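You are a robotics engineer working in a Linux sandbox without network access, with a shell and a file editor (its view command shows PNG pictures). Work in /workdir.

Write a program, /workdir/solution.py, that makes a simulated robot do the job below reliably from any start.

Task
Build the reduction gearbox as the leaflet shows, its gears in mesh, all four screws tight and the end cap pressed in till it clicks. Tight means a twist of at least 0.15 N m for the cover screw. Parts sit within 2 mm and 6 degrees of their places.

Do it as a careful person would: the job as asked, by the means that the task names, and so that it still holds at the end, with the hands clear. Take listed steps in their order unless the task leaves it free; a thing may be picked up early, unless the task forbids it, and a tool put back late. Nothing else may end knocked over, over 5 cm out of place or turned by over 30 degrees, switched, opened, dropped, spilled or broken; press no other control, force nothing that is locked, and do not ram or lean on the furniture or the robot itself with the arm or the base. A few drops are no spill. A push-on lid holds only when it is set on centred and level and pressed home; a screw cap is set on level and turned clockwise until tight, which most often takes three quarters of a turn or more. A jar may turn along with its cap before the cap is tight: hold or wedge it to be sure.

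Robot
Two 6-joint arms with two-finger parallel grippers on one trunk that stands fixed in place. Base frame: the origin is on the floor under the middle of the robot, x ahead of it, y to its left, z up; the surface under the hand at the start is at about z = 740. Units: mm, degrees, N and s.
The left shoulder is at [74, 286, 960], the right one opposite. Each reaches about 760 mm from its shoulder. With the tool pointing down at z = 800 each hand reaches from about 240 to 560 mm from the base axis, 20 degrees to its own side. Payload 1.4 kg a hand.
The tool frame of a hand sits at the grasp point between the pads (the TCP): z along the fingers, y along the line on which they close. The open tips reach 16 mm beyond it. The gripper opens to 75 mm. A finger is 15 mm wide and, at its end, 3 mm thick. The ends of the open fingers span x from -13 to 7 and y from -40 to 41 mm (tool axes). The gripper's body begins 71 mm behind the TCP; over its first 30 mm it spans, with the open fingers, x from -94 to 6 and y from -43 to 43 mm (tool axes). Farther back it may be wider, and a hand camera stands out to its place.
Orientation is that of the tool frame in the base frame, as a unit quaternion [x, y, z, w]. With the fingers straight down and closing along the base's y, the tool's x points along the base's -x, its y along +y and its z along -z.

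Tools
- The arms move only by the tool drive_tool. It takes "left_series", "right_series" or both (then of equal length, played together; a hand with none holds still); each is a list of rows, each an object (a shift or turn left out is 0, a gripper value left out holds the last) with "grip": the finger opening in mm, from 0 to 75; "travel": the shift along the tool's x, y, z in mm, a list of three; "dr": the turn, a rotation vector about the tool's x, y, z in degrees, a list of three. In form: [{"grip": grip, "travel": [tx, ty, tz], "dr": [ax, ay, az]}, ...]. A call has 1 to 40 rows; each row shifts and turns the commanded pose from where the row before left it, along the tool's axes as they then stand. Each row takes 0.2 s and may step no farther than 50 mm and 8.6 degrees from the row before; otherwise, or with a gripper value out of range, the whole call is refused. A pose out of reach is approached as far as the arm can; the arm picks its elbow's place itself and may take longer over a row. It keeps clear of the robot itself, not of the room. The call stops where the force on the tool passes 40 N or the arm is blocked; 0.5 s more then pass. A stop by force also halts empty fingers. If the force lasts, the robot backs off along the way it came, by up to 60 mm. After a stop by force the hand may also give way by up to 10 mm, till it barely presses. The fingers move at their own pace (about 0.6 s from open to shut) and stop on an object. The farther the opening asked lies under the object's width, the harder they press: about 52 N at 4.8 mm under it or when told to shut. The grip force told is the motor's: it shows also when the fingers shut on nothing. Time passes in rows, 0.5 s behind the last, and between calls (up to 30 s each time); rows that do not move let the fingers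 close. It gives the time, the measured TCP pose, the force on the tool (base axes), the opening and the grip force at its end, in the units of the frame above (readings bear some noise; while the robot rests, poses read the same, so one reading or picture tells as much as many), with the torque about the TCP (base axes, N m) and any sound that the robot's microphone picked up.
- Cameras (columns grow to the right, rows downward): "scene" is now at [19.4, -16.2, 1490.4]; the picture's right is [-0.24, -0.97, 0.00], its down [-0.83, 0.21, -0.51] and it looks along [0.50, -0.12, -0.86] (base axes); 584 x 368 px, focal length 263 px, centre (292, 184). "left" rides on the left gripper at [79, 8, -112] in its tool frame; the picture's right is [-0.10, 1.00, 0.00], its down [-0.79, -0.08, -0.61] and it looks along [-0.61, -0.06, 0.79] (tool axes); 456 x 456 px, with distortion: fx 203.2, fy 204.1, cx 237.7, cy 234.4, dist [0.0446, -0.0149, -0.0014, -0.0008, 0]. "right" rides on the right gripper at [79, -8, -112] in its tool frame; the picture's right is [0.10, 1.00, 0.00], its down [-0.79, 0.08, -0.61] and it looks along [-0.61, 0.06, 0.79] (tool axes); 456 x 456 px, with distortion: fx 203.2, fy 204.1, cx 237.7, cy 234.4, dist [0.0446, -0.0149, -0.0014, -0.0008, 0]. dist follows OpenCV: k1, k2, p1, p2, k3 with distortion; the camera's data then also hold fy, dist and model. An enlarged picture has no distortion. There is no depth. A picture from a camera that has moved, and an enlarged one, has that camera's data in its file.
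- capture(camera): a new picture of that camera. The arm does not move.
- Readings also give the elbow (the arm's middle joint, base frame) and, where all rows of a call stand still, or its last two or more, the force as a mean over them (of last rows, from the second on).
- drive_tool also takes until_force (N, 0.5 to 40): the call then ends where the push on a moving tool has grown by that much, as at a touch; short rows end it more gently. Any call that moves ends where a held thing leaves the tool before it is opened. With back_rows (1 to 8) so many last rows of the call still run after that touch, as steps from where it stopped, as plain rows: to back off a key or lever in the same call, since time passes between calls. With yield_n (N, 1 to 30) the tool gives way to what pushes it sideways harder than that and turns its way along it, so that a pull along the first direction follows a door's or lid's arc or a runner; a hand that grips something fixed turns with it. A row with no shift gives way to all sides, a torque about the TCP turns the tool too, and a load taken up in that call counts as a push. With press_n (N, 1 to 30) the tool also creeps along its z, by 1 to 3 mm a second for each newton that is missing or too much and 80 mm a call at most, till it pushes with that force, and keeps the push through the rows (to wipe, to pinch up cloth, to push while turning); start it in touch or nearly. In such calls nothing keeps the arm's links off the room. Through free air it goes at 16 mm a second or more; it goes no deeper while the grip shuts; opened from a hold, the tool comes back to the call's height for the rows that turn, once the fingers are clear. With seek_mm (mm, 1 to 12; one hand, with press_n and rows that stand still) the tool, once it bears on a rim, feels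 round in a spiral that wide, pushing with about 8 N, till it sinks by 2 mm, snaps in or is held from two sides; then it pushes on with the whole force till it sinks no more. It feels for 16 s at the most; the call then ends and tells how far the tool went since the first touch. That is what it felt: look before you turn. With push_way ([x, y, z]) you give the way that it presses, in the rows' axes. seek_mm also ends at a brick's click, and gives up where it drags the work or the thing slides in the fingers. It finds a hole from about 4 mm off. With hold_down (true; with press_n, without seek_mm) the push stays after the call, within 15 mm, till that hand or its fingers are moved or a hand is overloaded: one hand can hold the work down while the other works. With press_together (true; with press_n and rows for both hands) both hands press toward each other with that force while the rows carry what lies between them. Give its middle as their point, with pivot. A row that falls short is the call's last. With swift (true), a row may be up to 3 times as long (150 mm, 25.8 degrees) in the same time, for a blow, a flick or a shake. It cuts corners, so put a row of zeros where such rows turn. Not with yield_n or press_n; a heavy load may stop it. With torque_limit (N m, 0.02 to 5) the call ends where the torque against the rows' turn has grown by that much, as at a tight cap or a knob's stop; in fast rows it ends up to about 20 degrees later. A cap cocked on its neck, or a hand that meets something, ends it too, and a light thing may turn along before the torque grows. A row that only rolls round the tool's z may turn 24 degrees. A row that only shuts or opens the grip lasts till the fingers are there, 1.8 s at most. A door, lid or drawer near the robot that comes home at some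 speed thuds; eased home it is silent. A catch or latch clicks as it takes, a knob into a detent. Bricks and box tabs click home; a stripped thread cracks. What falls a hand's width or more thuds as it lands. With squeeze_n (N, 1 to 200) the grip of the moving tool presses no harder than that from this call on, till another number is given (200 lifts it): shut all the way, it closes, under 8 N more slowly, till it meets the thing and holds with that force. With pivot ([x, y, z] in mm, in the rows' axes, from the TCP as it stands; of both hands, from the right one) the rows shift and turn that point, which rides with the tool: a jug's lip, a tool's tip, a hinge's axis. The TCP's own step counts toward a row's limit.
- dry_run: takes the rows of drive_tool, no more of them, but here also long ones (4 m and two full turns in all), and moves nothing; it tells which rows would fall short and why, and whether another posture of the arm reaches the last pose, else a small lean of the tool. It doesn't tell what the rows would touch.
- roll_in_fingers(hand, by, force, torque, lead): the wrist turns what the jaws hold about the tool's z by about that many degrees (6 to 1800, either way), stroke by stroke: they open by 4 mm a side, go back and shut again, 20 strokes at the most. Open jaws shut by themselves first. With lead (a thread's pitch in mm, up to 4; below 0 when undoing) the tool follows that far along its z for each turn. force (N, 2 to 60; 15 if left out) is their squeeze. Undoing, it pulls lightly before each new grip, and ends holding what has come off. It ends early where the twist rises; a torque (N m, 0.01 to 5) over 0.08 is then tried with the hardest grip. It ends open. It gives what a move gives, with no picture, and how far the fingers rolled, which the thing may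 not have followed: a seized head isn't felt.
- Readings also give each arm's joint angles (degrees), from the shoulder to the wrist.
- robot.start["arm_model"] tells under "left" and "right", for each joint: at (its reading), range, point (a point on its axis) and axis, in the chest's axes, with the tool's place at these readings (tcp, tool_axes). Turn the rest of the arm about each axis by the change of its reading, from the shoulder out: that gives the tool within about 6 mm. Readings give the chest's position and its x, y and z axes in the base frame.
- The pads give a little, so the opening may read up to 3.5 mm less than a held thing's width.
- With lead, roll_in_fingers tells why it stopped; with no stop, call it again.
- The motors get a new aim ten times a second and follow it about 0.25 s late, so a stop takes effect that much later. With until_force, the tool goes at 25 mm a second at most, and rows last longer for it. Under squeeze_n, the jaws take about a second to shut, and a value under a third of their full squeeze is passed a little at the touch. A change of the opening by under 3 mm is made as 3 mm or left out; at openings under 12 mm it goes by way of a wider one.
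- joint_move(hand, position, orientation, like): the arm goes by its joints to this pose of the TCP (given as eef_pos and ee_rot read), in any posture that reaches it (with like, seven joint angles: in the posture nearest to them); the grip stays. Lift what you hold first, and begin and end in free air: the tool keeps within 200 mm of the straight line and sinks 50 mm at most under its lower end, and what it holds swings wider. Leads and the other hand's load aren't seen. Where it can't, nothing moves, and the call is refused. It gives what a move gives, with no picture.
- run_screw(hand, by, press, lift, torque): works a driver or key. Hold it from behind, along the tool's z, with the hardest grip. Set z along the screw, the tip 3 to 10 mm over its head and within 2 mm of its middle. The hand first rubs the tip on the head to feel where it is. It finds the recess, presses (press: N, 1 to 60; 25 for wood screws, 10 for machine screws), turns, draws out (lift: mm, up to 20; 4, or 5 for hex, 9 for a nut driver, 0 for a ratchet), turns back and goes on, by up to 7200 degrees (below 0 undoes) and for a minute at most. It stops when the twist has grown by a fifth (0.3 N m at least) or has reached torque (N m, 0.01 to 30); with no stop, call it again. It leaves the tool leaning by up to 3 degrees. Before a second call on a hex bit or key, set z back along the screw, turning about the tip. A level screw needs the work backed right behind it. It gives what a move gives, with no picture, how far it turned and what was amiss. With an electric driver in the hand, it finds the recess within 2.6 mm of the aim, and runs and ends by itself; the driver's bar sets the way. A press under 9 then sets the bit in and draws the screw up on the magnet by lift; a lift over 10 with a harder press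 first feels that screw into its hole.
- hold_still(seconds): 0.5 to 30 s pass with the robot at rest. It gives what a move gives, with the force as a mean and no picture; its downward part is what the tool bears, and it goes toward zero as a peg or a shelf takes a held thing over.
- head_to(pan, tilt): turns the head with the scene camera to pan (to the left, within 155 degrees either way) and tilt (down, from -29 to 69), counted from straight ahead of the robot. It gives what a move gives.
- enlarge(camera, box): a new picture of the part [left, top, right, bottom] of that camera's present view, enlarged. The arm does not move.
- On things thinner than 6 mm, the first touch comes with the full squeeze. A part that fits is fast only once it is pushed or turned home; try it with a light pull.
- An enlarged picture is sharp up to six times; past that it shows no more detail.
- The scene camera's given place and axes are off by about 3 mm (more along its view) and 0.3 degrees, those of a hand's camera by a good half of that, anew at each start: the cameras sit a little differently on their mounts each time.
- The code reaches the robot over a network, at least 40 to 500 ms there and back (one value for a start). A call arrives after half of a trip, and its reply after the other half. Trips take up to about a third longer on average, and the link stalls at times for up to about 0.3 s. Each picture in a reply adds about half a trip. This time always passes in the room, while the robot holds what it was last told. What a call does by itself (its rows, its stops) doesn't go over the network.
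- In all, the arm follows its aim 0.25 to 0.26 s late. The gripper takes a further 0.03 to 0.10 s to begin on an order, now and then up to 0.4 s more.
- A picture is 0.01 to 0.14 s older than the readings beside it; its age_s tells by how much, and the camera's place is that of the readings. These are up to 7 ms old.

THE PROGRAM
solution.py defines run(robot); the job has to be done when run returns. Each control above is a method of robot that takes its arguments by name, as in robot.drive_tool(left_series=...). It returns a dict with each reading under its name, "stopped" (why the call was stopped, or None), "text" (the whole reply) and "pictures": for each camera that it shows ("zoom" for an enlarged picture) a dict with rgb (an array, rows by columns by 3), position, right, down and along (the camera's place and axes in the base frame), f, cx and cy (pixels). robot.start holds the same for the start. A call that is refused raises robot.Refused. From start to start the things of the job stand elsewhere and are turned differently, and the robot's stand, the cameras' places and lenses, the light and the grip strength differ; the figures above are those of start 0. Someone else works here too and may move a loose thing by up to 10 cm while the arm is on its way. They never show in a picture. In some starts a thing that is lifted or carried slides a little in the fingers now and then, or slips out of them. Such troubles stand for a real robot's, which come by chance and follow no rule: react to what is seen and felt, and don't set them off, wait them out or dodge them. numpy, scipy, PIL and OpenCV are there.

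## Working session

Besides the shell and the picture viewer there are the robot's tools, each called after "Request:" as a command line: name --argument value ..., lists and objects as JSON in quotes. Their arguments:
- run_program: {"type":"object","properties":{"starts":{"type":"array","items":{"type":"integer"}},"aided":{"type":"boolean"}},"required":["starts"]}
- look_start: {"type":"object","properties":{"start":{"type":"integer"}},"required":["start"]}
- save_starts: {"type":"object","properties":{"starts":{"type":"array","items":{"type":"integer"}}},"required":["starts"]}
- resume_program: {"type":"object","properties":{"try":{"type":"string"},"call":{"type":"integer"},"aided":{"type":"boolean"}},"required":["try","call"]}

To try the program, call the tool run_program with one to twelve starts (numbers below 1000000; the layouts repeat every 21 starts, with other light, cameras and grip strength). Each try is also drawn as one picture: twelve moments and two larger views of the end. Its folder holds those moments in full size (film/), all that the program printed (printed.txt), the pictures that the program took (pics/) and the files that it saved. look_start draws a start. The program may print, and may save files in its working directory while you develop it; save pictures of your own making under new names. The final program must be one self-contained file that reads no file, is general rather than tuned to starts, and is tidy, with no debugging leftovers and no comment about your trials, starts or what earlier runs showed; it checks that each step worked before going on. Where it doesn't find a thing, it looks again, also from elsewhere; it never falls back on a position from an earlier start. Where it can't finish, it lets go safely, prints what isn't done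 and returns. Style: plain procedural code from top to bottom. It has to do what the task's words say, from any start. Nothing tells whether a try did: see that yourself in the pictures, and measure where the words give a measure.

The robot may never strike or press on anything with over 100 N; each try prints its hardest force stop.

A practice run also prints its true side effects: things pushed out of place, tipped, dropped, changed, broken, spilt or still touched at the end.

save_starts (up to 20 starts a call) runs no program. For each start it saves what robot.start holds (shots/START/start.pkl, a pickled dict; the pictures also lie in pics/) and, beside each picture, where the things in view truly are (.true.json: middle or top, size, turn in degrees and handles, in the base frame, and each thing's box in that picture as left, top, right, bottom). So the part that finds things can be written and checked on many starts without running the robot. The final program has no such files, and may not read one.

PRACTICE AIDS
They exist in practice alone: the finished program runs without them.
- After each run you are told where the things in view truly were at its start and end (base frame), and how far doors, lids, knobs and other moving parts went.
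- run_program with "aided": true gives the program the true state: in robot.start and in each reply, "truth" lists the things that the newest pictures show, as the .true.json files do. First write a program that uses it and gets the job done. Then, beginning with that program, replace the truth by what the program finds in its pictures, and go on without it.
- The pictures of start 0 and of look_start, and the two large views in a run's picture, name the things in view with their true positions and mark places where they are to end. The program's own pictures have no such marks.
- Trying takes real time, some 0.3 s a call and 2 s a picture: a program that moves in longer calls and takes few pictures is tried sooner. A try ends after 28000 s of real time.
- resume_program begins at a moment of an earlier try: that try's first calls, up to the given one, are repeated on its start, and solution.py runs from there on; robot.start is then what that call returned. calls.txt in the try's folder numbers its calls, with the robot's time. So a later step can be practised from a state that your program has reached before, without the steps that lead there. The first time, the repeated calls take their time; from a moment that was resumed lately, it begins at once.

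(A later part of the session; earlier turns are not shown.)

```bash
cd /workdir && cat src/7_steps.py src/9_run.py
```

```text
# ---------------------------------------------------------------- building parts in

PITCH, THREAD = 1.25, 8.1   # of the screws, and how far they go into the housing
TIGHT = 0.25                # the twist that ends their turning, in N m
LAG = 2.7                   # a part that stays so far over its aim has been stopped
CLEAR = BENCH + 92          # fingertips are clear of the gearbox at this height
SLAB = (6, 6, 1.5, 0.3, 0.3, 2)

# How far over its seat a part is held last, lined up first and last, and sunk.
DESCENTS = {"floor bearing": (5, (62, 10), (4.5,)), "shaft": (0, (62, 16), (8, 3, -1)), "cover": (0, (50, 12), (4, -1)),
            "end bearing": (11, (48, 37), (27, 17, 9)), "middle bearing": (11, (40, 16), (9,)),
            "screw": (THREAD, (34, 19), (12, 8)), "cap": (3, (35, 9), (4, 1.5))}
# What to try in turn where a part is stopped: shifts along and across the fingers, and a turn for gear teeth.
NUDGES = [(0, 0, 0), (0, 0, 9), (1.3, 0, -9), (-1.3, 0, 17), (0, 1.3, 4), (0, -1.3, -4), (2.4, 0, 13), (-2.4, 0, -13)]
# How far aside, above and leaning a part may seem to be when it is home, and when it has entered its seat.
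HOME = {"bearing": (3, 1.6, 4), "cover": (5, 4, 2.5), "screw": (3, 3.5, 6), "cap": (3, 2, 4),
        **dict.fromkeys(SHAFTS, (4, 3.5, 5))}
ENTERED = {**HOME, "bearing": (3, 11, 15), "screw": (3, 12.5, 15), "cap": (3, 11, 15)}


def sight(hand, seat):
    """The pose of a seat as the hand finds it now. The held cover hides the housing from the hand
    camera, so for the cover the head camera tells how the two lie to each other."""
    kind, pose = holding(hand)
    if kind != "cover":
        return look_at_gearbox(hand, 8) @ seat
    seen = look("scene", SHAPES["cover"], [pose], 12, SLAB)
    require(seen is not None, "the cover isn't seen over the housing")
    return pose @ inv(seen) @ state["housing"]["pose"] @ seat


def align(hand, seat, height, tolerance):
    """Brings the held thing to a height over its seat in the gearbox. Gives the seat's pose as seen."""
    for count in range(5):
        seen = sight(hand, seat)
        miss = (raised(seen, height) - holding(hand)[1])[:3, 3]
        if count == 4 or norm(miss[:2]) < tolerance and abs(miss[2]) < 3:
            return seen
        move(hand, [raised(seen, height) @ state["held"][hand][1]], step=12)


def sink(hand, seen, heights, back):
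    """Lowers the held thing toward its seat through some heights. Where it is stopped, the hand wiggles
    it on a spiral, and a gear that stands on teeth also to and fro. Tells whether it got down; if not, it is lifted back."""
    thing, grasp = state["held"][hand]
    for height in heights:
        aim = raised(seen, height)
        move(hand, [aim @ grasp], step=3)
        if (holding(hand)[1] - aim)[2, 3] > LAG:
            angles = np.radians(np.arange(1, 25) * 45)
            spiral = np.minimum(angles / 3, 3.5)[:, None] * np.c_[np.cos(angles), np.sin(angles), 0 * angles]
            turns = turn(Z, 10 * np.sin(angles / 3) * (thing["kind"] in SHAFTS and height > 5))
            move(hand, [*(frame(spiral) @ aim @ turns @ grasp), aim @ grasp], start=aim @ grasp)
            if (holding(hand)[1] - aim)[2, 3] > LAG + 1.5:
                move(hand, [raised(seen, back) @ grasp], step=6, start=aim @ grasp)
                return False
    return True


def insert(hand, seat, descent):
    """Carries the held part to the gearbox, lowers it into a seat and lets it go."""
    _, (first, last), heights = descent
    kind = holding(hand)[0]
    travel(hand, raised(state["housing"]["pose"] @ seat @ state["held"][hand][1], first))
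    look_in_hand(hand)
    if kind != "cover":
        look_at_gearbox(hand, 20)
    align(hand, seat, first, 2.5)
    for along, across, angle in NUDGES:
        side = tool(hand)[:3, 1] * [1, 1, 0]
        shift = frame((along * np.cross(side, Z) + across * side) @ state["housing"]["pose"][:3, :3])
        seen = align(hand, shift @ seat @ turn(Z, angle * (kind in SHAFTS)), last, 0.7)
        if sink(hand, seen, heights, last + 2):
            return let_go(hand, 2.5 if kind == "bearing" else 4, max(CLEAR - apply(tool(hand), 16 * Z)[2], 25))
        look_in_hand(hand)
    raise Trouble(f"the {kind} doesn't go in")


def offset(thing, seat):
    """How a part lies to a seat: aside, above and leaning."""
    pose = inv(state["housing"]["pose"] @ seat) @ thing["pose"]
    return np.array([norm(pose[:2, 3]), pose[2, 3], lean(pose)])


def lies_in(thing, seat, tolerances):
    return np.all(offset(thing, seat) < tolerances[thing["kind"]]) and offset(thing, seat)[1] > -6


def inspect(hand, thing):
    """Measures how a part lies in the gearbox, level or cocked. Gives its pose as the hand finds it."""
    kind, expected = thing["kind"], inv(state["housing"]["pose"]) @ thing["pose"]
    if kind == "cover":
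        gearbox, spread = state["housing"]["pose"], (6, 6, 5, 4, 4, 2)
    else:
        gearbox, spread = look_at_gearbox(hand, 10, (kind, thing["pose"])), (2, 2, 4, 5, 5, 0.01)
    level = [gearbox @ raised(expected, rise) for rise in (0, -4, -9)]
    cocked = [pose @ turn(Z, way) @ turn(Y, angle) for pose in level for way in range(0, 360, 45) for angle in (9, 20)]
    for guesses, least in ((level, 0.6), (level + cocked * (kind != "cover"), 0.45)):
        seen = look(hand, SHAPES[kind], guesses, 7, spread, least=least, heights=obstacles(thing)[0])
        if seen is not None:
            thing["pose"] = state["housing"]["pose"] @ inv(gearbox) @ seen
            return seen
    forget(thing)
    raise Trouble(f"the {kind} isn't seen in its seat")


def search_gearbox(kind, seats):
    """Looks down at the gearbox for a missing part, which may lie in a seat or have dropped on it."""
    centre = apply(state["housing"]["pose"], FLANGE * Z)
    views = {hand: viewpoints(hand, centre, ranges=(120, 90)) for hand in state["ready"]}
    hand = max(views, key=lambda hand: len(views[hand]))
    require(len(views[hand]), "the gearbox is out of reach")
    travel(hand, views[hand][0], grip=75)
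    for seat in seats:
        thing = {"kind": kind, "pose": state["housing"]["pose"] @ raised(seat, 0 if kind in SHAFTS + ("cover",) else 9)}
        state["things"].append(thing)
        with suppress(Trouble):
            return inspect(hand, thing)
        forget(thing)
    if kind in ("bearing", "screw", "cap"):
        gearbox, covered = look_at_gearbox(hand, 20), not wanted()["cover"]
        twins = [(other, gearbox @ seat) for other, seat in state["built"] if other == kind and seat[2, 3] == seats[0][2, 3]]
        poses = [gearbox @ resting(kind, (0, 0), leaning, azimuth, level) for level in ((57, 67) if covered else (13.5, FLANGE))
                 for leaning, azimuth in ([(78, azimuth) for azimuth in range(0, 360, 20)] if kind == "screw" else [(0, 0)])]
        seen = look(hand, SHAPES[kind], poses, 90, (6, 6, 5, 10, 10, 0.01), twins, least=0.6)
        thing = seen is not None and {"kind": kind, "pose": state["housing"]["pose"] @ inv(gearbox) @ seen}
        state["things"] += [thing] if thing and on_gearbox(thing) else []


def press(thing, seat, forces):
    """Presses a bearing or the cap home with the fingertips, harder each time till it clicks."""
    kind, pose = thing["kind"], state["housing"]["pose"] @ seat
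    (costs,), (grasps,) = grasp_costs(kind, [raised(pose, 7)], 0, obstacles(thing), PRESSING_HOLDS)
    costs += np.repeat([0.5 * (hand in state["parked"]) for hand in SIDE], len(TILTS))
    require(np.isfinite(costs.min()), f"the {kind} can't be reached for pressing")
    hand, grasp = list(SIDE)[costs.argmin() // len(TILTS)], seat @ grasps[costs.argmin()]
    clear = max(CLEAR - apply(state["housing"]["pose"] @ grasp, 16 * Z)[2], 25)
    travel(hand, raised(state["housing"]["pose"] @ grasp, clear), grip=PRESSING_HOLDS[kind][0]["width"])
    proud = max(offset(thing, seat)[1], 4)
    for height in (clear, proud + 8, proud + 3):
        aim = look_at_gearbox(hand, 20 if height == clear else 8, (kind, thing["pose"])) @ grasp
        command = raised(aim, height)
        move(hand, [command], step=12)
    for force in forces:
        command, start = straining(hand, aim, np.r_[-force * Z, 0, 0, 0]), command
        heard = state["heard"]
        if drive(hand, [command], step=4, rest=2, start=start)["stopped"]:
            command = None
        if command is None or state["heard"] != heard:
            break
    move(hand, [raised(aim, clear)], step=12, start=command)
    set_grip(hand, 45)
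    thing["pose"] = raised(pose, 2)
    inspect(hand, thing)


def plan_strokes(foot, maps):
    """The hand, its grasp and the run of angles that turn a screw best."""
    plans = []
    for hand in SIDE:
        angles = heading(foot - arm_base(hand)) + np.arange(120, -121, -10)
        for tilt in (15, 22, 28, 35):
            grasp = frame(-2 * X) @ hold(13, 18, tilt)["pose"]
            poses = frame(foot) @ turn(Z, angles) @ grasp
            fine = np.isfinite(effort(hand, poses, 13, 5, maps)) & (room(hand, poses) > 14)
            stroke = max((run[good] for run, good in zip(*(np.split(each, np.flatnonzero(~fine)) for each in (angles, fine)))), key=len)
            plans.append((len(stroke) - tilt / 5 - (hand in state["parked"]), hand, grasp, stroke))
    return max(plans, key=lambda plan: plan[0])[1:]


def tighten(thing, seat):
    """Turns a screw by its head, stroke by stroke, till two strokes running end at the tightening twist."""
    hand, grasp, angles = plan_strokes(apply(state["housing"]["pose"], seat[:3, 3]), obstacles(thing))
    require(len(angles) > 6, "the screw can't be reached for turning")

    def at(angle, sunk=0.0):
        return frame(np.r_[foot[:2], max(foot[2] - sunk, bottom)]) @ turn(Z, angle) @ grasp

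    def arc(first, last):
        return np.linspace(first, last, int(abs(last - first) / 22) + 2)[1:]

    foot, bottom = thing["pose"][:3, 3], -np.inf
    travel(hand, raised(at(angles[len(angles) // 2]), 28), grip=23)
    foot = inspect(hand, thing)[:3, 3]
    require(lies_in(thing, seat, ENTERED), "the screw has missed its hole")
    bottom, heights = foot[2] - offset(thing, seat)[1], obstacles(thing)[0]
    move(hand, [raised(at(angle), 14) for angle in arc(angles[len(angles) // 2], angles[0])], swift=True)
    move(hand, [raised(at(angles[0]), 9)])
    turned = stops = strokes = 0
    while stops < 2 and turned < (THREAD / PITCH + 2.5) * 360 and strokes < 60:
        seen = look(hand, SHAPES["screw"], [frame(foot)], 5, (2, 2, 0.3, 0.3, 0.3, 0.01), heights=heights)
        require(seen is not None, "the screw isn't seen in its hole")
        foot, strokes = seen[:3, 3], strokes + 1
        for _ in range(2):
            if norm((at(angles[0]) - tool(hand))[:3, 3]) > 1.1:
                move(hand, [at(angles[0])], step=8)
        poses = [at(angle, (angles[0] - angle) / 360 * PITCH) for angle in arc(angles[0], angles[-1])]
        stopped = drive(hand, poses, grip=0, start=at(angles[0]), swift=not stops, torque_limit=TIGHT)["stopped"]
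        swept = (angles[0] - heading((tool(hand) @ inv(grasp))[:3, 0]) + 20) % 360 - 20
        if opening(hand) > 6:
            turned, stops = turned + swept, stops + 1 if "torque" in str(stopped) else 0
            foot = foot - Z * swept / 360 * PITCH
        move(hand, [at(angle) for angle in arc(angles[0] - swept, angles[0])], grip=23, swift=True,
             start=None if stopped else poses[-1])
    move(hand, [raised(at(angle), 28) for angle in np.r_[angles[0], arc(angles[0], angles[len(angles) // 2])]], swift=True)
    thing["pose"] = state["housing"]["pose"] @ seat
    inspect(hand, thing)
    require(stops == 2, "the screw doesn't get tight")


# ---------------------------------------------------------------- the steps

def awkwardness(poses, maps):
    """How ill places of the housing suit the work of the two arms."""
    points = apply(poses, [(x, 0, 0) for x in POCKETS] + [(x, y, 0) for x, y in SCREW_HOLES])
    far = np.array([norm((points - arm_base(hand))[..., :2], axis=-1) for hand in SIDE])
    pockets, screws = np.maximum(far[..., :3] - 505, 0) / 60, np.maximum(far[..., 3:].min(0) - 490, 0) / 30
    return (pockets ** 2).sum((0, 2)) + (screws ** 2).sum(1)


def lifting_cost(poses, maps):
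    """What it costs to take the cover from places on the bench to the housing."""
    seats = state["housing"]["pose"] @ frame(FLANGE * Z) @ turn(Z, np.array([0, 180]))
    putting = grasp_costs("cover", seats, 2.5, maps)[0].min(0)
    return (2 * grasp_costs("cover", poses, 6, maps)[0] + putting - putting.min()).min(1)


def prepare():
    """Calibrates the arms, and slides the housing to where both can work on it."""
    calibrate()
    for _ in range(3):
        if not relocate(state["housing"], awkwardness):
            break
        calibrate()


def install(kind, seats, descent):
    """Builds a part in at one of some seats, from wherever it lies now, and checks that it is home."""
    seats = [seat for seat in seats if not any(other in SHAFTS and kind in SHAFTS and np.allclose(seat[:2, 3], taken[:2, 3])
                                               for other, taken in state["built"])]
    if state["attempt"] and len(loose(kind)) < wanted()[kind]:
        search_gearbox(kind, seats)
    if not loose(kind) or state["attempt"] > 2 and len(loose(kind)) < wanted()[kind]:
        scan(kind)
    require(loose(kind), f"no {kind} is found")
    thing = loose(kind)[0]
    seat = min(seats, key=lambda seat: offset(thing, seat)[0])
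    if not lies_in(thing, seat, ENTERED):
        if kind == "cover":
            while relocate(thing, lifting_cost):
                survey(head_tiles())
                require(loose(kind), "the cover isn't found")
                thing = loose(kind)[0]
            find_housing()
        rise = descent[0]
        plan = fetch([thing] if on_gearbox(thing) else loose(kind), [state["housing"]["pose"] @ raised(seat, rise) for seat in seats])
        thing, seat = plan["thing"], raised(inv(state["housing"]["pose"]) @ plan["target"], -rise)
        insert(plan["hand"], seat, descent)
        if kind != "screw":
            inspect(plan["hand"], thing)
            require(lies_in(thing, seat, ENTERED), f"the {kind} has missed its seat")
    if kind == "screw":
        tighten(thing, seat)
    elif kind == "cap":
        press(thing, seat, (10, 18, 26))
    elif kind == "bearing" and (seat[2, 3] > FLANGE or not lies_in(thing, seat, HOME)):
        press(thing, seat, (2, 7))
    require(lies_in(thing, seat, HOME), f"the {kind} isn't home")
    forget(thing)
    state["built"].append((kind, seat))


def find_housing():
    """Measures the open gearbox with the head camera."""
    for hand in SIDE:
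        park(hand)
    seen = look("scene", gearbox_shape(), [state["housing"]["pose"]], 15, SLAB)
    require(seen is not None, "the gearbox isn't seen where it was")
    state["housing"]["pose"] = standing(*apply(seen, Z * FLANGE)[:2], heading(seen[:3, 0]))


def free_hands():
    """Puts down what a hand still holds."""
    for hand in SIDE:
        if state["held"][hand] and opening(hand) > 5:
            with suppress(Trouble):
                put_away(hand)
        if state["held"][hand]:
            state["held"][hand] = None
            set_grip(hand, opening(hand) + 10)


def persist(step, *arguments):
    """Does a step; after a trouble it frees the hands, looks at the bench again and starts over.
    Gives the last trouble if the step still fails."""
    state["shunned"] = []
    for state["attempt"] in range(9):
        try:
            if state["attempt"] and step is not prepare:
                survey(head_tiles())
            return step(*arguments)
        except (Trouble, ValueError, cv2.error) as trouble:
            last = trouble
            state["shunned"] += [tool(hand) for hand in SIDE if hand not in state["parked"]]
            free_hands()
    return last


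def run(robot):
    def seats(height, *places):
        return [frame([x, y, height]) for x, y in places]

    ends = (POCKETS[0], 0), (POCKETS[2], 0)
    steps = [("housing", prepare)]
    steps += [("floor bearing", install, "bearing", seats(POCKET_FLOOR, (x, 0)), DESCENTS["floor bearing"]) for x in POCKETS]
    steps += [("output shaft", install, "output", seats(POCKET_FLOOR, *ends), DESCENTS["shaft"]),
              ("cluster gear", install, "cluster", seats(POCKET_FLOOR, (0, 0)), DESCENTS["shaft"]),
              ("input pinion", install, "pinion", seats(POCKET_FLOOR, *ends), DESCENTS["shaft"]),
              ("cover", install, "cover", seats(FLANGE, (0, 0)), DESCENTS["cover"])]
    steps += [("cover bearing", install, "bearing", seats(FLANGE + 6, (x, 0)), DESCENTS["end bearing" if x else "middle bearing"])
              for x in POCKETS]
    steps += [("screw", install, "screw", seats(FLANGE - THREAD, hole), DESCENTS["screw"]) for hole in SCREW_HOLES]
    steps += [("end cap", install, "cap", seats(FLANGE + 14, (0, 0)), DESCENTS["cap"])]

    wake(robot)
    while steps:
        trouble = persist(*steps[0][1:])
        if trouble:
            print(f"Stopped because {trouble}. Not done: {', '.join(step[0] for step in steps)}.")
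            break
        del steps[0]
    for hand in SIDE:
        with suppress(Trouble):
            park(hand)
```

Request:
run_program --starts '[101,104,106,107,109,110,111,113,114,115,116,117]'

```text
start 101: the program ran to its end; ended at 1653 s after 899 calls; force stops 0; side effects: none; picture: runs/034_start101/film.png
truly, at the start (base frame, mm): gearbox housing middle [524.0, -184.0, 769.0], turned -92.0 degrees; sealed bearing middle [356.0, 99.0, 744.0], turned -62.0 degrees; sealed bearing middle [420.0, -117.0, 744.0], turned 22.0 degrees; sealed bearing middle [409.0, 26.0, 744.0], turned 116.0 degrees; sealed bearing middle [383.0, 159.0, 744.0], turned -158.0 degrees; sealed bearing middle [341.0, -77.0, 744.0], turned -25.0 degrees; output shaft middle [532.0, -3.0, 779.0], turned 68.0 degrees; cluster gear shaft middle [670.0, -62.0, 768.0], turned 3.0 degrees; input pinion shaft middle [426.0, 244.0, 780.0], turned -47.0 degrees; gearbox cover middle [649.0, -220.0, 749.0], turned 96.0 degrees; end cap middle [345.0, -310.0, 746.0], turned -175.0 degrees; cover screw middle [355.0, -181.0, 745.0], turned -70.0 degrees; cover screw middle [430.0, -262.0, 745.0], turned 82.0 degrees; cover screw middle [580.0, -421.0, 745.0], turned 170.0 degrees; cover screw middle [375.0, -550.0, 745.0], turned -50.0 degrees; red hex key middle [490.0, -490.0, 796.0], turned -90.0 degrees
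truly, at the end (base frame, mm): gearbox housing middle [428.0, -60.0, 769.0], turned -93.0 degrees; sealed bearing middle [428.0, -60.0, 751.0], turned -108.0 degrees; sealed bearing middle [430.0, -15.0, 800.0], turned 35.0 degrees; sealed bearing middle [428.0, -60.0, 800.0], turned 57.0 degrees; sealed bearing middle [430.0, -15.0, 751.0], turned 155.0 degrees; sealed bearing middle [425.0, -105.0, 800.0], turned -10.0 degrees; sealed bearing middle [425.0, -105.0, 751.0], turned -70.0 degrees; output shaft middle [425.0, -105.0, 788.0], turned 14.0 degrees; cluster gear shaft middle [428.0, -60.0, 776.0], turned 18.0 degrees; input pinion shaft middle [430.0, -14.0, 788.0], turned -70.0 degrees; gearbox cover middle [428.0, -60.0, 799.0], turned 87.0 degrees; end cap middle [428.0, -60.0, 810.0], turned -130.0 degrees; cover screw middle [459.0, -141.0, 794.0], turned -118.0 degrees; cover screw middle [389.0, -138.0, 794.0], turned -67.0 degrees; cover screw middle [397.0, 22.0, 794.0], turned 14.0 degrees; red hex key middle [490.0, -490.0, 796.0], turned -90.0 degrees

start 104: the program ran to its end; ended at 565 s after 372 calls; force stops 0; side effects: none; picture: runs/034_start104/film.png
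truly, at the start (base frame, mm): gearbox housing middle [379.0, -152.0, 769.0], turned -111.0 degrees; sealed bearing middle [348.0, 111.0, 744.0], turned 156.0 degrees; sealed bearing middle [671.0, 73.0, 744.0], turned -46.0 degrees; sealed bearing middle [433.0, 93.0, 744.0], turned 163.0 degrees; sealed bearing middle [459.0, 337.0, 744.0], turned 17.0 degrees; sealed bearing middle [502.0, -36.0, 744.0], turned -141.0 degrees; sealed bearing middle [409.0, 15.0, 744.0], turned -36.0 degrees; output shaft middle [359.0, 251.0, 780.0], turned 112.0 degrees; cluster gear shaft middle [507.0, 136.0, 768.0], turned -79.0 degrees; input pinion shaft middle [561.0, -77.0, 780.0], turned -50.0 degrees; gearbox cover middle [602.0, -384.0, 749.0], turned -72.0 degrees; end cap middle [514.0, -166.0, 746.0], turned 15.0 degrees; cover screw middle [643.0, -224.0, 745.0], turned -96.0 degrees; cover screw middle [439.0, -390.0, 745.0], turned -100.0 degrees; cover screw middle [400.0, -372.0, 756.0], turned -90.0 degrees; cover screw middle [356.0, -460.0, 745.0], turned 179.0 degrees
truly, at the end (base frame, mm): gearbox housing middle [379.0, -152.0, 769.0], turned -111.0 degrees; sealed bearing middle [362.0, -194.0, 800.0], turned 122.0 degrees; sealed bearing middle [379.0, -152.0, 804.0], turned -101.0 degrees; sealed bearing middle [395.0, -110.0, 751.0], turned 134.0 degrees; sealed bearing middle [459.0, 337.0, 744.0], turned 17.0 degrees; sealed bearing middle [362.0, -194.0, 751.0], turned -148.0 degrees; sealed bearing middle [379.0, -152.0, 751.0], turned -128.0 degrees; output shaft middle [395.0, -110.0, 788.0], turned 84.0 degrees; cluster gear shaft middle [379.0, -153.0, 776.0], turned -85.0 degrees; input pinion shaft middle [363.0, -194.0, 788.0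], turned -58.0 degrees; gearbox cover middle [379.0, -152.0, 799.0], turned 69.0 degrees; end cap middle [514.0, -166.0, 746.0], turned 15.0 degrees; cover screw middle [643.0, -224.0, 745.0], turned -96.0 degrees; cover screw middle [356.0, -460.0, 745.0], turned 179.0 degrees; red hex key middle [490.0, -440.0, 796.0], turned -90.0 degrees
Stopped because the bearing can't be grasped where it lies. Not done: cover bearing, cover bearing, screw, screw, screw, screw, end cap.

start 106: the program ran to its end; ended at 674 s after 402 calls; force stops 0; side effects: none; picture: runs/034_start106/film.png
truly, at the start (base frame, mm): gearbox housing middle [508.0, 82.0, 769.0], turned -174.0 degrees; sealed bearing middle [603.0, 249.0, 744.0], turned 80.0 degrees; sealed bearing middle [422.0, 367.0, 744.0], turned -84.0 degrees; sealed bearing middle [516.0, 473.0, 744.0], turned 164.0 degrees; sealed bearing middle [386.0, 456.0, 744.0], turned -108.0 degrees; sealed bearing middle [358.0, 30.0, 744.0], turned 119.0 degrees; sealed bearing middle [717.0, 406.0, 744.0], turned 84.0 degrees; output shaft middle [509.0, 219.0, 780.0], turned -52.0 degrees; cluster gear shaft middle [393.0, 277.0, 768.0], turned -42.0 degrees; input pinion shaft middle [545.0, 445.0, 783.0], turned -141.0 degrees; gearbox cover middle [571.0, -267.0, 749.0], turned 102.0 degrees; end cap middle [539.0, -51.0, 746.0], turned 22.0 degrees; cover screw middle [318.0, -56.0, 745.0], turned 84.0 degrees; cover screw middle [350.0, -178.0, 756.0], turned -90.0 degrees; cover screw middle [350.0, -222.0, 756.0], turned -90.0 degrees; cover screw middle [292.0, -214.0, 745.0], turned -104.0 degrees
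truly, at the end (base frame, mm): gearbox housing middle [426.0, 98.0, 769.0], turned 157.0 degrees; sealed bearing middle [426.0, 98.0, 751.0], turned -16.0 degrees; sealed bearing middle [468.0, 81.0, 751.0], turned -122.0 degrees; sealed bearing middle [427.0, 98.0, 808.0], turned 128.0 degrees; sealed bearing middle [385.0, 115.0, 800.0], turned -165.0 degrees; sealed bearing middle [385.0, 115.0, 751.0], turned 171.0 degrees; output shaft middle [385.0, 115.0, 788.0], turned -55.0 degrees; cluster gear shaft middle [426.0, 99.0, 776.0], turned -65.0 degrees; gearbox cover middle [427.0, 98.0, 799.0], turned 157.0 degrees; end cap middle [539.0, -51.0, 746.0], turned 22.0 degrees; cover screw middle [318.0, -56.0, 745.0], turned 84.0 degrees
Stopped because the bearing can't be grasped where it lies. Not done: cover bearing, cover bearing, screw, screw, screw, screw, end cap.

start 107: the program ran to its end; ended at 1685 s after 775 calls; force stops 0; side effects: none; picture: runs/034_start107/film.png
truly, at the start (base frame, mm): gearbox housing middle [499.0, 4.0, 769.0], turned -90.0 degrees; sealed bearing middle [356.0, -37.0, 744.0], turned -177.0 degrees; sealed bearing middle [471.0, 348.0, 744.0], turned 59.0 degrees; sealed bearing middle [603.0, 122.0, 744.0], turned -168.0 degrees; sealed bearing middle [413.0, 320.0, 744.0], turned 167.0 degrees; sealed bearing middle [456.0, 142.0, 744.0], turned -127.0 degrees; sealed bearing middle [388.0, 78.0, 744.0], turned 67.0 degrees; output shaft middle [394.0, 400.0, 780.0], turned 21.0 degrees; cluster gear shaft middle [612.0, -16.0, 768.0], turned -22.0 degrees; input pinion shaft middle [427.0, 246.0, 780.0], turned 84.0 degrees; gearbox cover middle [719.0, -311.0, 749.0], turned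 -176.0 degrees; end cap middle [470.0, -126.0, 746.0], turned -100.0 degrees; cover screw middle [556.0, -136.0, 745.0], turned -12.0 degrees; cover screw middle [400.0, -228.0, 756.0], turned -90.0 degrees; cover screw middle [400.0, -272.0, 756.0], turned -90.0 degrees; cover screw middle [330.0, -384.0, 745.0], turned -168.0 degrees
truly, at the end (base frame, mm): gearbox housing middle [499.0, 4.0, 769.0], turned -90.0 degrees; sealed bearing middle [499.0, 49.0, 751.0], turned -160.0 degrees; sealed bearing middle [499.0, 49.0, 800.0], turned 30.0 degrees; sealed bearing middle [499.0, -41.0, 800.0], turned -173.0 degrees; sealed bearing middle [499.0, 4.0, 800.0], turned 139.0 degrees; sealed bearing middle [499.0, 4.0, 751.0], turned -145.0 degrees; sealed bearing middle [499.0, -41.0, 751.0], turned 53.0 degrees; output shaft middle [500.0, 49.0, 788.0], turned -13.0 degrees; cluster gear shaft middle [499.0, 4.0, 776.0], turned -26.0 degrees; input pinion shaft middle [499.0, -41.0, 788.0], turned 74.0 degrees; gearbox cover middle [499.0, 4.0, 799.0], turned -90.0 degrees; end cap middle [499.0, 4.0, 810.0], turned -144.0 degrees; cover screw middle [534.0, -76.0, 794.0], turned -133.0 degrees; cover screw middle [464.0, -76.0, 794.0], turned -98.0 degrees; cover screw middle [535.0, 84.0, 794.0], turned -66.0 degrees

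start 109: the program ran to its end; ended at 1775 s after 837 calls; force stops 0; side effects: none; picture: runs/034_start109/film.png
truly, at the start (base frame, mm): gearbox housing middle [503.0, -191.0, 769.0], turned 61.0 degrees; sealed bearing middle [422.0, -50.0, 744.0], turned -154.0 degrees; sealed bearing middle [445.0, 302.0, 744.0], turned -17.0 degrees; sealed bearing middle [477.0, -2.0, 744.0], turned -77.0 degrees; sealed bearing middle [284.0, -109.0, 744.0], turned 106.0 degrees; sealed bearing middle [363.0, -17.0, 744.0], turned -48.0 degrees; sealed bearing middle [287.0, 157.0, 744.0], turned 0.0 degrees; output shaft middle [504.0, 208.0, 780.0], turned 140.0 degrees; cluster gear shaft middle [381.0, 205.0, 768.0], turned 63.0 degrees; input pinion shaft middle [400.0, 124.0, 780.0], turned 121.0 degrees; gearbox cover middle [571.0, -392.0, 749.0], turned -3.0 degrees; end cap middle [539.0, -1.0, 746.0], turned -127.0 degrees; cover screw middle [387.0, -106.0, 745.0], turned 0.0 degrees; cover screw middle [347.0, -187.0, 745.0], turned 73.0 degrees; cover screw middle [323.0, -379.0, 745.0], turned -79.0 degrees; cover screw middle [444.0, -380.0, 745.0], turned -71.0 degrees
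truly, at the end (base frame, mm): gearbox housing middle [414.0, -150.0, 769.0], turned 15.0 degrees; sealed bearing middle [371.0, -162.0, 751.0], turned 175.0 degrees; sealed bearing middle [458.0, -138.0, 800.0], turned -68.0 degrees; sealed bearing middle [371.0, -162.0, 800.0], turned -74.0 degrees; sealed bearing middle [414.0, -150.0, 751.0], turned 16.0 degrees; sealed bearing middle [458.0, -138.0, 751.0], turned -81.0 degrees; sealed bearing middle [414.0, -150.0, 800.0], turned -46.0 degrees; output shaft middle [371.0, -162.0, 788.0], turned 97.0 degrees; cluster gear shaft middle [414.0, -150.0, 776.0], turned 16.0 degrees; input pinion shaft middle [458.0, -138.0, 788.0], turned 91.0 degrees; gearbox cover middle [415.0, -150.0, 799.0], turned 15.0 degrees; end cap middle [539.0, -1.0, 746.0], turned -127.0 degrees; cover screw middle [328.0, -137.0, 794.0], turned 65.0 degrees; cover screw middle [346.0, -205.0, 794.0], turned -71.0 degrees; cover screw middle [323.0, -379.0, 745.0], turned -79.0 degrees; cover screw middle [444.0, -380.0, 745.0], turned -71.0 degrees
Stopped because the screw isn't where it was. Not done: screw, screw, end cap.

start 110: the program ran to its end; ended at 1832 s after 902 calls; force stops 0; side effects: none; picture: runs/034_start110/film.png
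truly, at the start (base frame, mm): gearbox housing middle [682.0, -65.0, 769.0], turned -43.0 degrees; sealed bearing middle [499.0, 51.0, 744.0], turned -63.0 degrees; sealed bearing middle [412.0, 68.0, 744.0], turned 170.0 degrees; sealed bearing middle [563.0, 217.0, 744.0], turned -121.0 degrees; sealed bearing middle [619.0, 341.0, 744.0], turned 72.0 degrees; sealed bearing middle [783.0, 262.0, 744.0], turned -81.0 degrees; sealed bearing middle [445.0, 220.0, 744.0], turned -6.0 degrees; output shaft middle [763.0, 90.0, 780.0], turned 96.0 degrees; cluster gear shaft middle [517.0, 75.0, 768.0], turned -122.0 degrees; input pinion shaft middle [508.0, 284.0, 780.0], turned -166.0 degrees; gearbox cover middle [688.0, -358.0, 749.0], turned -80.0 degrees; end cap middle [532.0, -14.0, 746.0], turned -160.0 degrees; cover screw middle [550.0, -165.0, 745.0], turned -17.0 degrees; cover screw middle [534.0, -281.0, 746.0], turned 27.0 degrees; cover screw middle [473.0, -315.0, 746.0], turned 44.0 degrees; cover screw middle [474.0, -365.0, 745.0], turned -112.0 degrees
truly, at the end (base frame, mm): gearbox housing middle [468.0, -9.0, 769.0], turned -88.0 degrees; sealed bearing middle [470.0, -54.0, 800.0], turned -95.0 degrees; sealed bearing middle [466.0, 36.0, 751.0], turned 158.0 degrees; sealed bearing middle [468.0, -8.0, 751.0], turned -120.0 degrees; sealed bearing middle [466.0, 36.0, 800.0], turned -110.0 degrees; sealed bearing middle [470.0, -54.0, 751.0], turned -20.0 degrees; output shaft middle [470.0, -54.0, 788.0], turned 84.0 degrees; cluster gear shaft middle [468.0, -8.0, 776.0], turned -152.0 degrees; input pinion shaft middle [466.0, 36.0, 788.0], turned 165.0 degrees; gearbox cover middle [468.0, -9.0, 799.0], turned 92.0 degrees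; end cap middle [468.0, -9.0, 810.0], turned -159.0 degrees; cover screw middle [506.0, -87.0, 794.0], turned -129.0 degrees; cover screw middle [430.0, 70.0, 794.0], turned 116.0 degrees

start 111: the program ran to its end; ended at 1606 s after 759 calls; force stops 0; side effects: none; picture: runs/034_start111/film.png
truly, at the start (base frame, mm): gearbox housing middle [528.0, -198.0, 769.0], turned 24.0 degrees; sealed bearing middle [508.0, 418.0, 744.0], turned -126.0 degrees; sealed bearing middle [614.0, 7.0, 744.0], turned -153.0 degrees; sealed bearing middle [413.0, 193.0, 744.0], turned 17.0 degrees; sealed bearing middle [383.0, -41.0, 744.0], turned 47.0 degrees; sealed bearing middle [454.0, 247.0, 744.0], turned -177.0 degrees; sealed bearing middle [325.0, -46.0, 744.0], turned -71.0 degrees; output shaft middle [359.0, 302.0, 780.0], turned 89.0 degrees; cluster gear shaft middle [530.0, 14.0, 768.0], turned 47.0 degrees; input pinion shaft middle [350.0, 138.0, 780.0], turned 48.0 degrees; gearbox cover middle [605.0, -433.0, 749.0], turned -59.0 degrees; end cap middle [340.0, -130.0, 746.0], turned 3.0 degrees; cover screw middle [404.0, 29.0, 745.0], turned 129.0 degrees; cover screw middle [350.0, -278.0, 756.0], turned -90.0 degrees; cover screw middle [350.0, -322.0, 756.0], turned -90.0 degrees; cover screw middle [410.0, -307.0, 745.0], turned -41.0 degrees
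truly, at the end (base frame, mm): gearbox housing middle [447.0, -118.0, 769.0], turned 70.0 degrees; sealed bearing middle [462.0, -75.0, 800.0], turned 168.0 degrees; sealed bearing middle [431.0, -160.0, 800.0], turned -177.0 degrees; sealed bearing middle [462.0, -75.0, 751.0], turned -17.0 degrees; sealed bearing middle [431.0, -160.0, 751.0], turned -3.0 degrees; sealed bearing middle [446.0, -117.0, 800.0], turned 136.0 degrees; sealed bearing middle [446.0, -118.0, 751.0], turned -45.0 degrees; output shaft middle [463.0, -75.0, 788.0], turned 41.0 degrees; cluster gear shaft middle [447.0, -117.0, 776.0], turned 44.0 degrees; input pinion shaft middle [431.0, -160.0, 788.0], turned 13.0 degrees; gearbox cover middle [446.0, -117.0, 799.0], turned 70.0 degrees; end cap middle [446.0, -117.0, 810.0], turned -62.0 degrees; cover screw middle [386.0, -180.0, 794.0], turned 108.0 degrees; cover screw middle [452.0, -205.0, 794.0], turned -106.0 degrees; cover screw middle [442.0, -30.0, 794.0], turned -104.0 degrees; cover screw middle [507.0, -55.0, 794.0], turned -121.0 degrees

start 113: the program ran to its end; ended at 1523 s after 812 calls; force stops 0; side effects: none; picture: runs/034_start113/film.png
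truly, at the start (base frame, mm): gearbox housing middle [443.0, 28.0, 769.0], turned -39.0 degrees; sealed bearing middle [538.0, 268.0, 744.0], turned 106.0 degrees; sealed bearing middle [609.0, 38.0, 744.0], turned 50.0 degrees; sealed bearing middle [445.0, 190.0, 744.0], turned 0.0 degrees; sealed bearing middle [497.0, 220.0, 744.0], turned 102.0 degrees; sealed bearing middle [394.0, 218.0, 744.0], turned -80.0 degrees; sealed bearing middle [664.0, 408.0, 744.0], turned 107.0 degrees; output shaft middle [452.0, 312.0, 780.0], turned -165.0 degrees; cluster gear shaft middle [703.0, 283.0, 768.0], turned -173.0 degrees; input pinion shaft middle [502.0, 197.0, 757.0], turned -90.0 degrees; gearbox cover middle [578.0, -262.0, 749.0], turned 95.0 degrees; end cap middle [524.0, -121.0, 746.0], turned 67.0 degrees; cover screw middle [451.0, -112.0, 745.0], turned -30.0 degrees; cover screw middle [400.0, -228.0, 756.0], turned -90.0 degrees; cover screw middle [332.0, -273.0, 745.0], turned 138.0 degrees; cover screw middle [501.0, -408.0, 745.0], turned 115.0 degrees
truly, at the end (base frame, mm): gearbox housing middle [443.0, 28.0, 769.0], turned -39.0 degrees; sealed bearing middle [443.0, 28.0, 800.0], turned 69.0 degrees; sealed bearing middle [478.0, -1.0, 751.0], turned -69.0 degrees; sealed bearing middle [478.0, -1.0, 800.0], turned 74.0 degrees; sealed bearing middle [408.0, 56.0, 751.0], turned -105.0 degrees; sealed bearing middle [408.0, 56.0, 800.0], turned 56.0 degrees; output shaft middle [408.0, 57.0, 788.0], turned 161.0 degrees; cluster gear shaft middle [443.0, 28.0, 776.0], turned 178.0 degrees; input pinion shaft middle [478.0, -1.0, 788.0], turned 98.0 degrees; gearbox cover middle [443.0, 28.0, 799.0], turned 141.0 degrees; end cap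 middle [443.0, 28.0, 810.0], turned 89.0 degrees; cover screw middle [527.0, 4.0, 794.0], turned -132.0 degrees

start 114: the program ran to its end; ended at 1967 s after 869 calls; force stops 0; side effects: gb key was pushed out of place; picture: runs/034_start114/film.png
truly, at the start (base frame, mm): gearbox housing middle [545.0, -88.0, 769.0], turned 89.0 degrees; sealed bearing middle [382.0, -73.0, 744.0], turned 122.0 degrees; sealed bearing middle [642.0, -282.0, 744.0], turned -124.0 degrees; sealed bearing middle [528.0, 218.0, 744.0], turned 93.0 degrees; sealed bearing middle [442.0, 181.0, 744.0], turned -95.0 degrees; sealed bearing middle [641.0, 328.0, 744.0], turned 106.0 degrees; sealed bearing middle [494.0, 75.0, 744.0], turned -123.0 degrees; output shaft middle [387.0, 248.0, 780.0], turned 136.0 degrees; cluster gear shaft middle [666.0, -93.0, 768.0], turned -178.0 degrees; input pinion shaft middle [432.0, 18.0, 780.0], turned -31.0 degrees; gearbox cover middle [663.0, -434.0, 749.0], turned -122.0 degrees; end cap middle [368.0, -154.0, 746.0], turned 103.0 degrees; cover screw middle [457.0, -49.0, 745.0], turned -147.0 degrees; cover screw middle [459.0, -173.0, 745.0], turned -120.0 degrees; cover screw middle [496.0, -273.0, 745.0], turned -73.0 degrees; cover screw middle [504.0, -317.0, 745.0], turned 120.0 degrees
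truly, at the end (base frame, mm): gearbox housing middle [473.0, -19.0, 769.0], turned 89.0 degrees; sealed bearing middle [472.0, -64.0, 751.0], turned 153.0 degrees; sealed bearing middle [472.0, -64.0, 800.0], turned -99.0 degrees; sealed bearing middle [473.0, -19.0, 751.0], turned -99.0 degrees; sealed bearing middle [474.0, 27.0, 800.0], turned -129.0 degrees; output shaft middle [474.0, 27.0, 788.0], turned 113.0 degrees; input pinion shaft middle [472.0, -64.0, 788.0], turned -38.0 degrees; gearbox cover middle [473.0, -19.0, 799.0], turned -91.0 degrees; end cap middle [473.0, -19.0, 810.0], turned 103.0 degrees; cover screw middle [510.0, 60.0, 794.0], turned 109.0 degrees; cover screw middle [506.0, -99.0, 794.0], turned -119.0 degrees; cover screw middle [436.0, -98.0, 794.0], turned -114.0 degrees; cover screw middle [440.0, 62.0, 794.0], turned 114.0 degrees; red hex key middle [297.0, -381.0, 748.0], turned -37.0 degrees

start 115: the program ran to its end; ended at 1589 s after 865 calls; force stops 0; side effects: none; picture: runs/034_start115/film.png
truly, at the start (base frame, mm): gearbox housing middle [493.0, -13.0, 769.0], turned -40.0 degrees; sealed bearing middle [512.0, 472.0, 744.0], turned 97.0 degrees; sealed bearing middle [348.0, 51.0, 744.0], turned -25.0 degrees; sealed bearing middle [367.0, 326.0, 744.0], turned 83.0 degrees; sealed bearing middle [475.0, 182.0, 744.0], turned -70.0 degrees; sealed bearing middle [477.0, 124.0, 744.0], turned 76.0 degrees; sealed bearing middle [354.0, 392.0, 744.0], turned 162.0 degrees; output shaft middle [485.0, 277.0, 780.0], turned 8.0 degrees; cluster gear shaft middle [375.0, 191.0, 768.0], turned -155.0 degrees; input pinion shaft middle [716.0, 322.0, 780.0], turned -148.0 degrees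; gearbox cover middle [601.0, -273.0, 749.0], turned -84.0 degrees; end cap middle [640.0, 22.0, 746.0], turned -164.0 degrees; cover screw middle [635.0, -145.0, 745.0], turned -67.0 degrees; cover screw middle [400.0, -228.0, 756.0], turned -90.0 degrees; cover screw middle [446.0, -285.0, 745.0], turned 168.0 degrees; cover screw middle [436.0, -390.0, 745.0], turned 164.0 degrees
truly, at the end (base frame, mm): gearbox housing middle [459.0, -19.0, 769.0], turned -70.0 degrees; sealed bearing middle [443.0, 23.0, 800.0], turned 43.0 degrees; sealed bearing middle [474.0, -61.0, 751.0], turned -35.0 degrees; sealed bearing middle [474.0, -61.0, 800.0], turned 43.0 degrees; sealed bearing middle [443.0, 23.0, 751.0], turned -107.0 degrees; sealed bearing middle [459.0, -19.0, 751.0], turned 171.0 degrees; sealed bearing middle [459.0, -18.0, 800.0], turned 103.0 degrees; output shaft middle [443.0, 23.0, 788.0], turned -34.0 degrees; cluster gear shaft middle [459.0, -18.0, 776.0], turned 175.0 degrees; input pinion shaft middle [474.0, -61.0, 788.0], turned 165.0 degrees; gearbox cover middle [459.0, -19.0, 799.0], turned 110.0 degrees; end cap middle [459.0, -19.0, 810.0], turned -175.0 degrees; cover screw middle [454.0, -106.0, 794.0], turned -108.0 degrees

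start 116: the program ran to its end; ended at 1145 s after 487 calls; force stops 0; side effects: none; picture: runs/034_start116/film.png
truly, at the start (base frame, mm): gearbox housing middle [475.0, -192.0, 769.0], turned 89.0 degrees; sealed bearing middle [296.0, -232.0, 744.0], turned 137.0 degrees; sealed bearing middle [611.0, -115.0, 744.0], turned -21.0 degrees; sealed bearing middle [316.0, 114.0, 744.0], turned 126.0 degrees; sealed bearing middle [346.0, -220.0, 744.0], turned -175.0 degrees; sealed bearing middle [625.0, -55.0, 744.0], turned -90.0 degrees; sealed bearing middle [386.0, -19.0, 744.0], turned 56.0 degrees; output shaft middle [503.0, 28.0, 779.0], turned 114.0 degrees; cluster gear shaft middle [356.0, -101.0, 768.0], turned 36.0 degrees; input pinion shaft middle [518.0, 234.0, 780.0], turned 88.0 degrees; gearbox cover middle [571.0, -444.0, 749.0], turned 79.0 degrees; end cap middle [582.0, -279.0, 746.0], turned -119.0 degrees; cover screw middle [612.0, -173.0, 745.0], turned 111.0 degrees; cover screw middle [350.0, -378.0, 756.0], turned -90.0 degrees; cover screw middle [379.0, -277.0, 745.0], turned 75.0 degrees; cover screw middle [291.0, -408.0, 745.0], turned 169.0 degrees
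truly, at the end (base frame, mm): gearbox housing middle [397.0, -83.0, 769.0], turned 88.0 degrees; sealed bearing middle [397.0, -83.0, 751.0], turned 137.0 degrees; sealed bearing middle [611.0, -115.0, 744.0], turned -21.0 degrees; sealed bearing middle [398.0, -38.0, 751.0], turned 81.0 degrees; sealed bearing middle [395.0, -128.0, 751.0], turned -71.0 degrees; sealed bearing middle [625.0, -55.0, 744.0], turned -90.0 degrees; sealed bearing middle [299.0, -457.0, 744.0], turned -6.0 degrees; output shaft middle [398.0, -38.0, 788.0], turned 94.0 degrees; cluster gear shaft middle [287.0, -79.0, 768.0], turned 51.0 degrees; input pinion shaft middle [518.0, 234.0, 780.0], turned 88.0 degrees; gearbox cover middle [571.0, -444.0, 749.0], turned 79.0 degrees; end cap middle [582.0, -279.0, 746.0], turned -119.0 degrees; cover screw middle [612.0, -173.0, 745.0], turned 111.0 degrees; cover screw middle [350.0, -378.0, 756.0], turned -90.0 degrees; cover screw middle [379.0, -277.0, 745.0], turned 75.0 degrees; cover screw middle [291.0, -408.0, 745.0], turned 169.0 degrees
Stopped because no cluster is found. Not done: cluster gear, input pinion, cover, cover bearing, cover bearing, cover bearing, screw, screw, screw, screw, end cap.

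start 117: the program ran to its end; ended at 1658 s after 840 calls; force stops 0; side effects: none; picture: runs/034_start117/film.png
truly, at the start (base frame, mm): gearbox housing middle [431.0, -288.0, 769.0], turned 92.0 degrees; sealed bearing middle [295.0, 75.0, 744.0], turned 3.0 degrees; sealed bearing middle [477.0, -82.0, 744.0], turned -89.0 degrees; sealed bearing middle [469.0, 309.0, 744.0], turned 139.0 degrees; sealed bearing middle [460.0, 54.0, 744.0], turned 113.0 degrees; sealed bearing middle [622.0, 177.0, 744.0], turned 92.0 degrees; sealed bearing middle [664.0, 37.0, 744.0], turned -161.0 degrees; output shaft middle [381.0, 14.0, 780.0], turned -4.0 degrees; cluster gear shaft middle [595.0, -94.0, 768.0], turned -93.0 degrees; input pinion shaft middle [373.0, 328.0, 780.0], turned 2.0 degrees; gearbox cover middle [593.0, -308.0, 749.0], turned 88.0 degrees; end cap middle [403.0, -126.0, 746.0], turned -156.0 degrees; cover screw middle [274.0, 1.0, 745.0], turned -135.0 degrees; cover screw middle [327.0, -358.0, 745.0], turned 131.0 degrees; cover screw middle [371.0, -419.0, 745.0], turned 168.0 degrees; cover screw middle [650.0, -456.0, 745.0], turned -7.0 degrees
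truly, at the end (base frame, mm): gearbox housing middle [382.0, -137.0, 769.0], turned 121.0 degrees; sealed bearing middle [359.0, -98.0, 751.0], turned -9.0 degrees; sealed bearing middle [405.0, -175.0, 751.0], turned -101.0 degrees; sealed bearing middle [359.0, -98.0, 800.0], turned 83.0 degrees; sealed bearing middle [382.0, -137.0, 751.0], turned 83.0 degrees; sealed bearing middle [405.0, -175.0, 800.0], turned 170.0 degrees; output shaft middle [358.0, -98.0, 788.0], turned -20.0 degrees; cluster gear shaft middle [382.0, -137.0, 776.0], turned -76.0 degrees; input pinion shaft middle [405.0, -175.0, 788.0], turned -55.0 degrees; gearbox cover middle [382.0, -136.0, 799.0], turned 121.0 degrees; end cap middle [382.0, -136.0, 810.0], turned -156.0 degrees; red hex key middle [440.0, -490.0, 796.0], turned -90.0 degrees
```

```bash
cd /workdir && python lg.py 034_104 8 | cut -c1-220 | head -120
```

```text
##### 034_104
[241 342s] STEP 8 bearing [282 404s] STEP 9 bearing
  [308 450s] look l bearing q 0.32 None
  [322 472s] look l bearing q 0.41 None
  [323 472s] TROUBLE the bearing isn't home <f
  [330 483s] plan bearing [ 370. -157. 799.] lean 20 left cost inf final w 28 gap 6 tilts -20 0 0.2s
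  [330 483s] TROUBLE the bearing can't be grasped where it lies <fetch,f
  [336 483s] plan bearing [ 370. -157. 799.] lean 20 left cost inf final w 28 gap 6 tilts -20 0 0.2s
  [336 483s] TROUBLE the bearing can't be grasped where it lies <fetch,f
  [342 483s] plan bearing [ 370. -157. 799.] lean 20 left cost inf final w 28 gap 6 tilts -20 0 0.2s
  [342 483s] TROUBLE the bearing can't be grasped where it lies <fetch,f
  [348 483s] plan bearing [ 370. -157. 799.] lean 20 left cost inf final w 28 gap 6 tilts -20 0 0.2s
  [348 483s] TROUBLE the bearing can't be grasped where it lies <fetch,f
  [354 483s] plan bearing [ 370. -157. 799.] lean 20 left cost inf final w 28 gap 6 tilts -20 0 0.2s
  [354 483s] TROUBLE the bearing can't be grasped where it lies <fetch,f
  [360 483s] plan bearing [ 370. -157. 799.] lean 20 left cost inf final w 28 gap 6 tilts -20 0 0.2s
  [360 483s] TROUBLE the bearing can't be grasped where it lies <fetch,f
  [366 483s] plan bearing [ 370. -157. 799.] lean 20 left cost inf final w 28 gap 6 tilts -20 0 0.2s
  [366 483s] TROUBLE the bearing can't be grasped where it lies <fetch,f
  [372 483s] plan bearing [ 370. -157. 799.] lean 20 left cost inf final w 28 gap 6 tilts -20 0 0.3s
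  [372 483s] TROUBLE the bearing can't be grasped where it lies <fetch,f
  [372 483s] END built 8 troubles 10
```

```bash
cd /workdir && python lg.py 034_106 8 | cut -c1-220 | head -100
```

```text
##### 034_106
[289 470s] STEP 8 bearing
  [309 505s] WIGGLE from [-0.4 -0. 2.9]
[329 537s] STEP 9 bearing
  [353 574s] TROUBLE the bearing has missed its seat <f
  [360 583s] plan bearing [424. 97. 802.] lean 17 left cost inf final w 28 gap 6 tilts -8 0 0.2s
  [360 583s] TROUBLE the bearing can't be grasped where it lies <fetch,f
  [366 583s] plan bearing [424. 97. 802.] lean 17 left cost inf final w 28 gap 6 tilts -8 0 0.3s
  [366 583s] TROUBLE the bearing can't be grasped where it lies <fetch,f
  [372 583s] plan bearing [424. 97. 802.] lean 17 left cost inf final w 28 gap 6 tilts -8 0 0.2s
  [372 583s] TROUBLE the bearing can't be grasped where it lies <fetch,f
  [378 583s] plan bearing [424. 97. 802.] lean 17 left cost inf final w 28 gap 6 tilts -8 0 0.2s
  [378 583s] TROUBLE the bearing can't be grasped where it lies <fetch,f
  [384 583s] plan bearing [424. 97. 802.] lean 17 left cost inf final w 28 gap 6 tilts -8 0 0.3s
  [384 583s] TROUBLE the bearing can't be grasped where it lies <fetch,f
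  [390 583s] plan bearing [424. 97. 802.] lean 17 left cost inf final w 28 gap 6 tilts -8 0 0.3s
  [390 583s] TROUBLE the bearing can't be grasped where it lies <fetch,f
  [396 583s] plan bearing [424. 97. 802.] lean 17 left cost inf final w 28 gap 6 tilts -8 0 0.2s
  [396 583s] TROUBLE the bearing can't be grasped where it lies <fetch,f
  [402 583s] plan bearing [424. 97. 802.] lean 17 left cost inf final w 28 gap 6 tilts -8 0 0.3s
  [402 583s] TROUBLE the bearing can't be grasped where it lies <fetch,f
  [402 583s] END built 8 troubles 10
```

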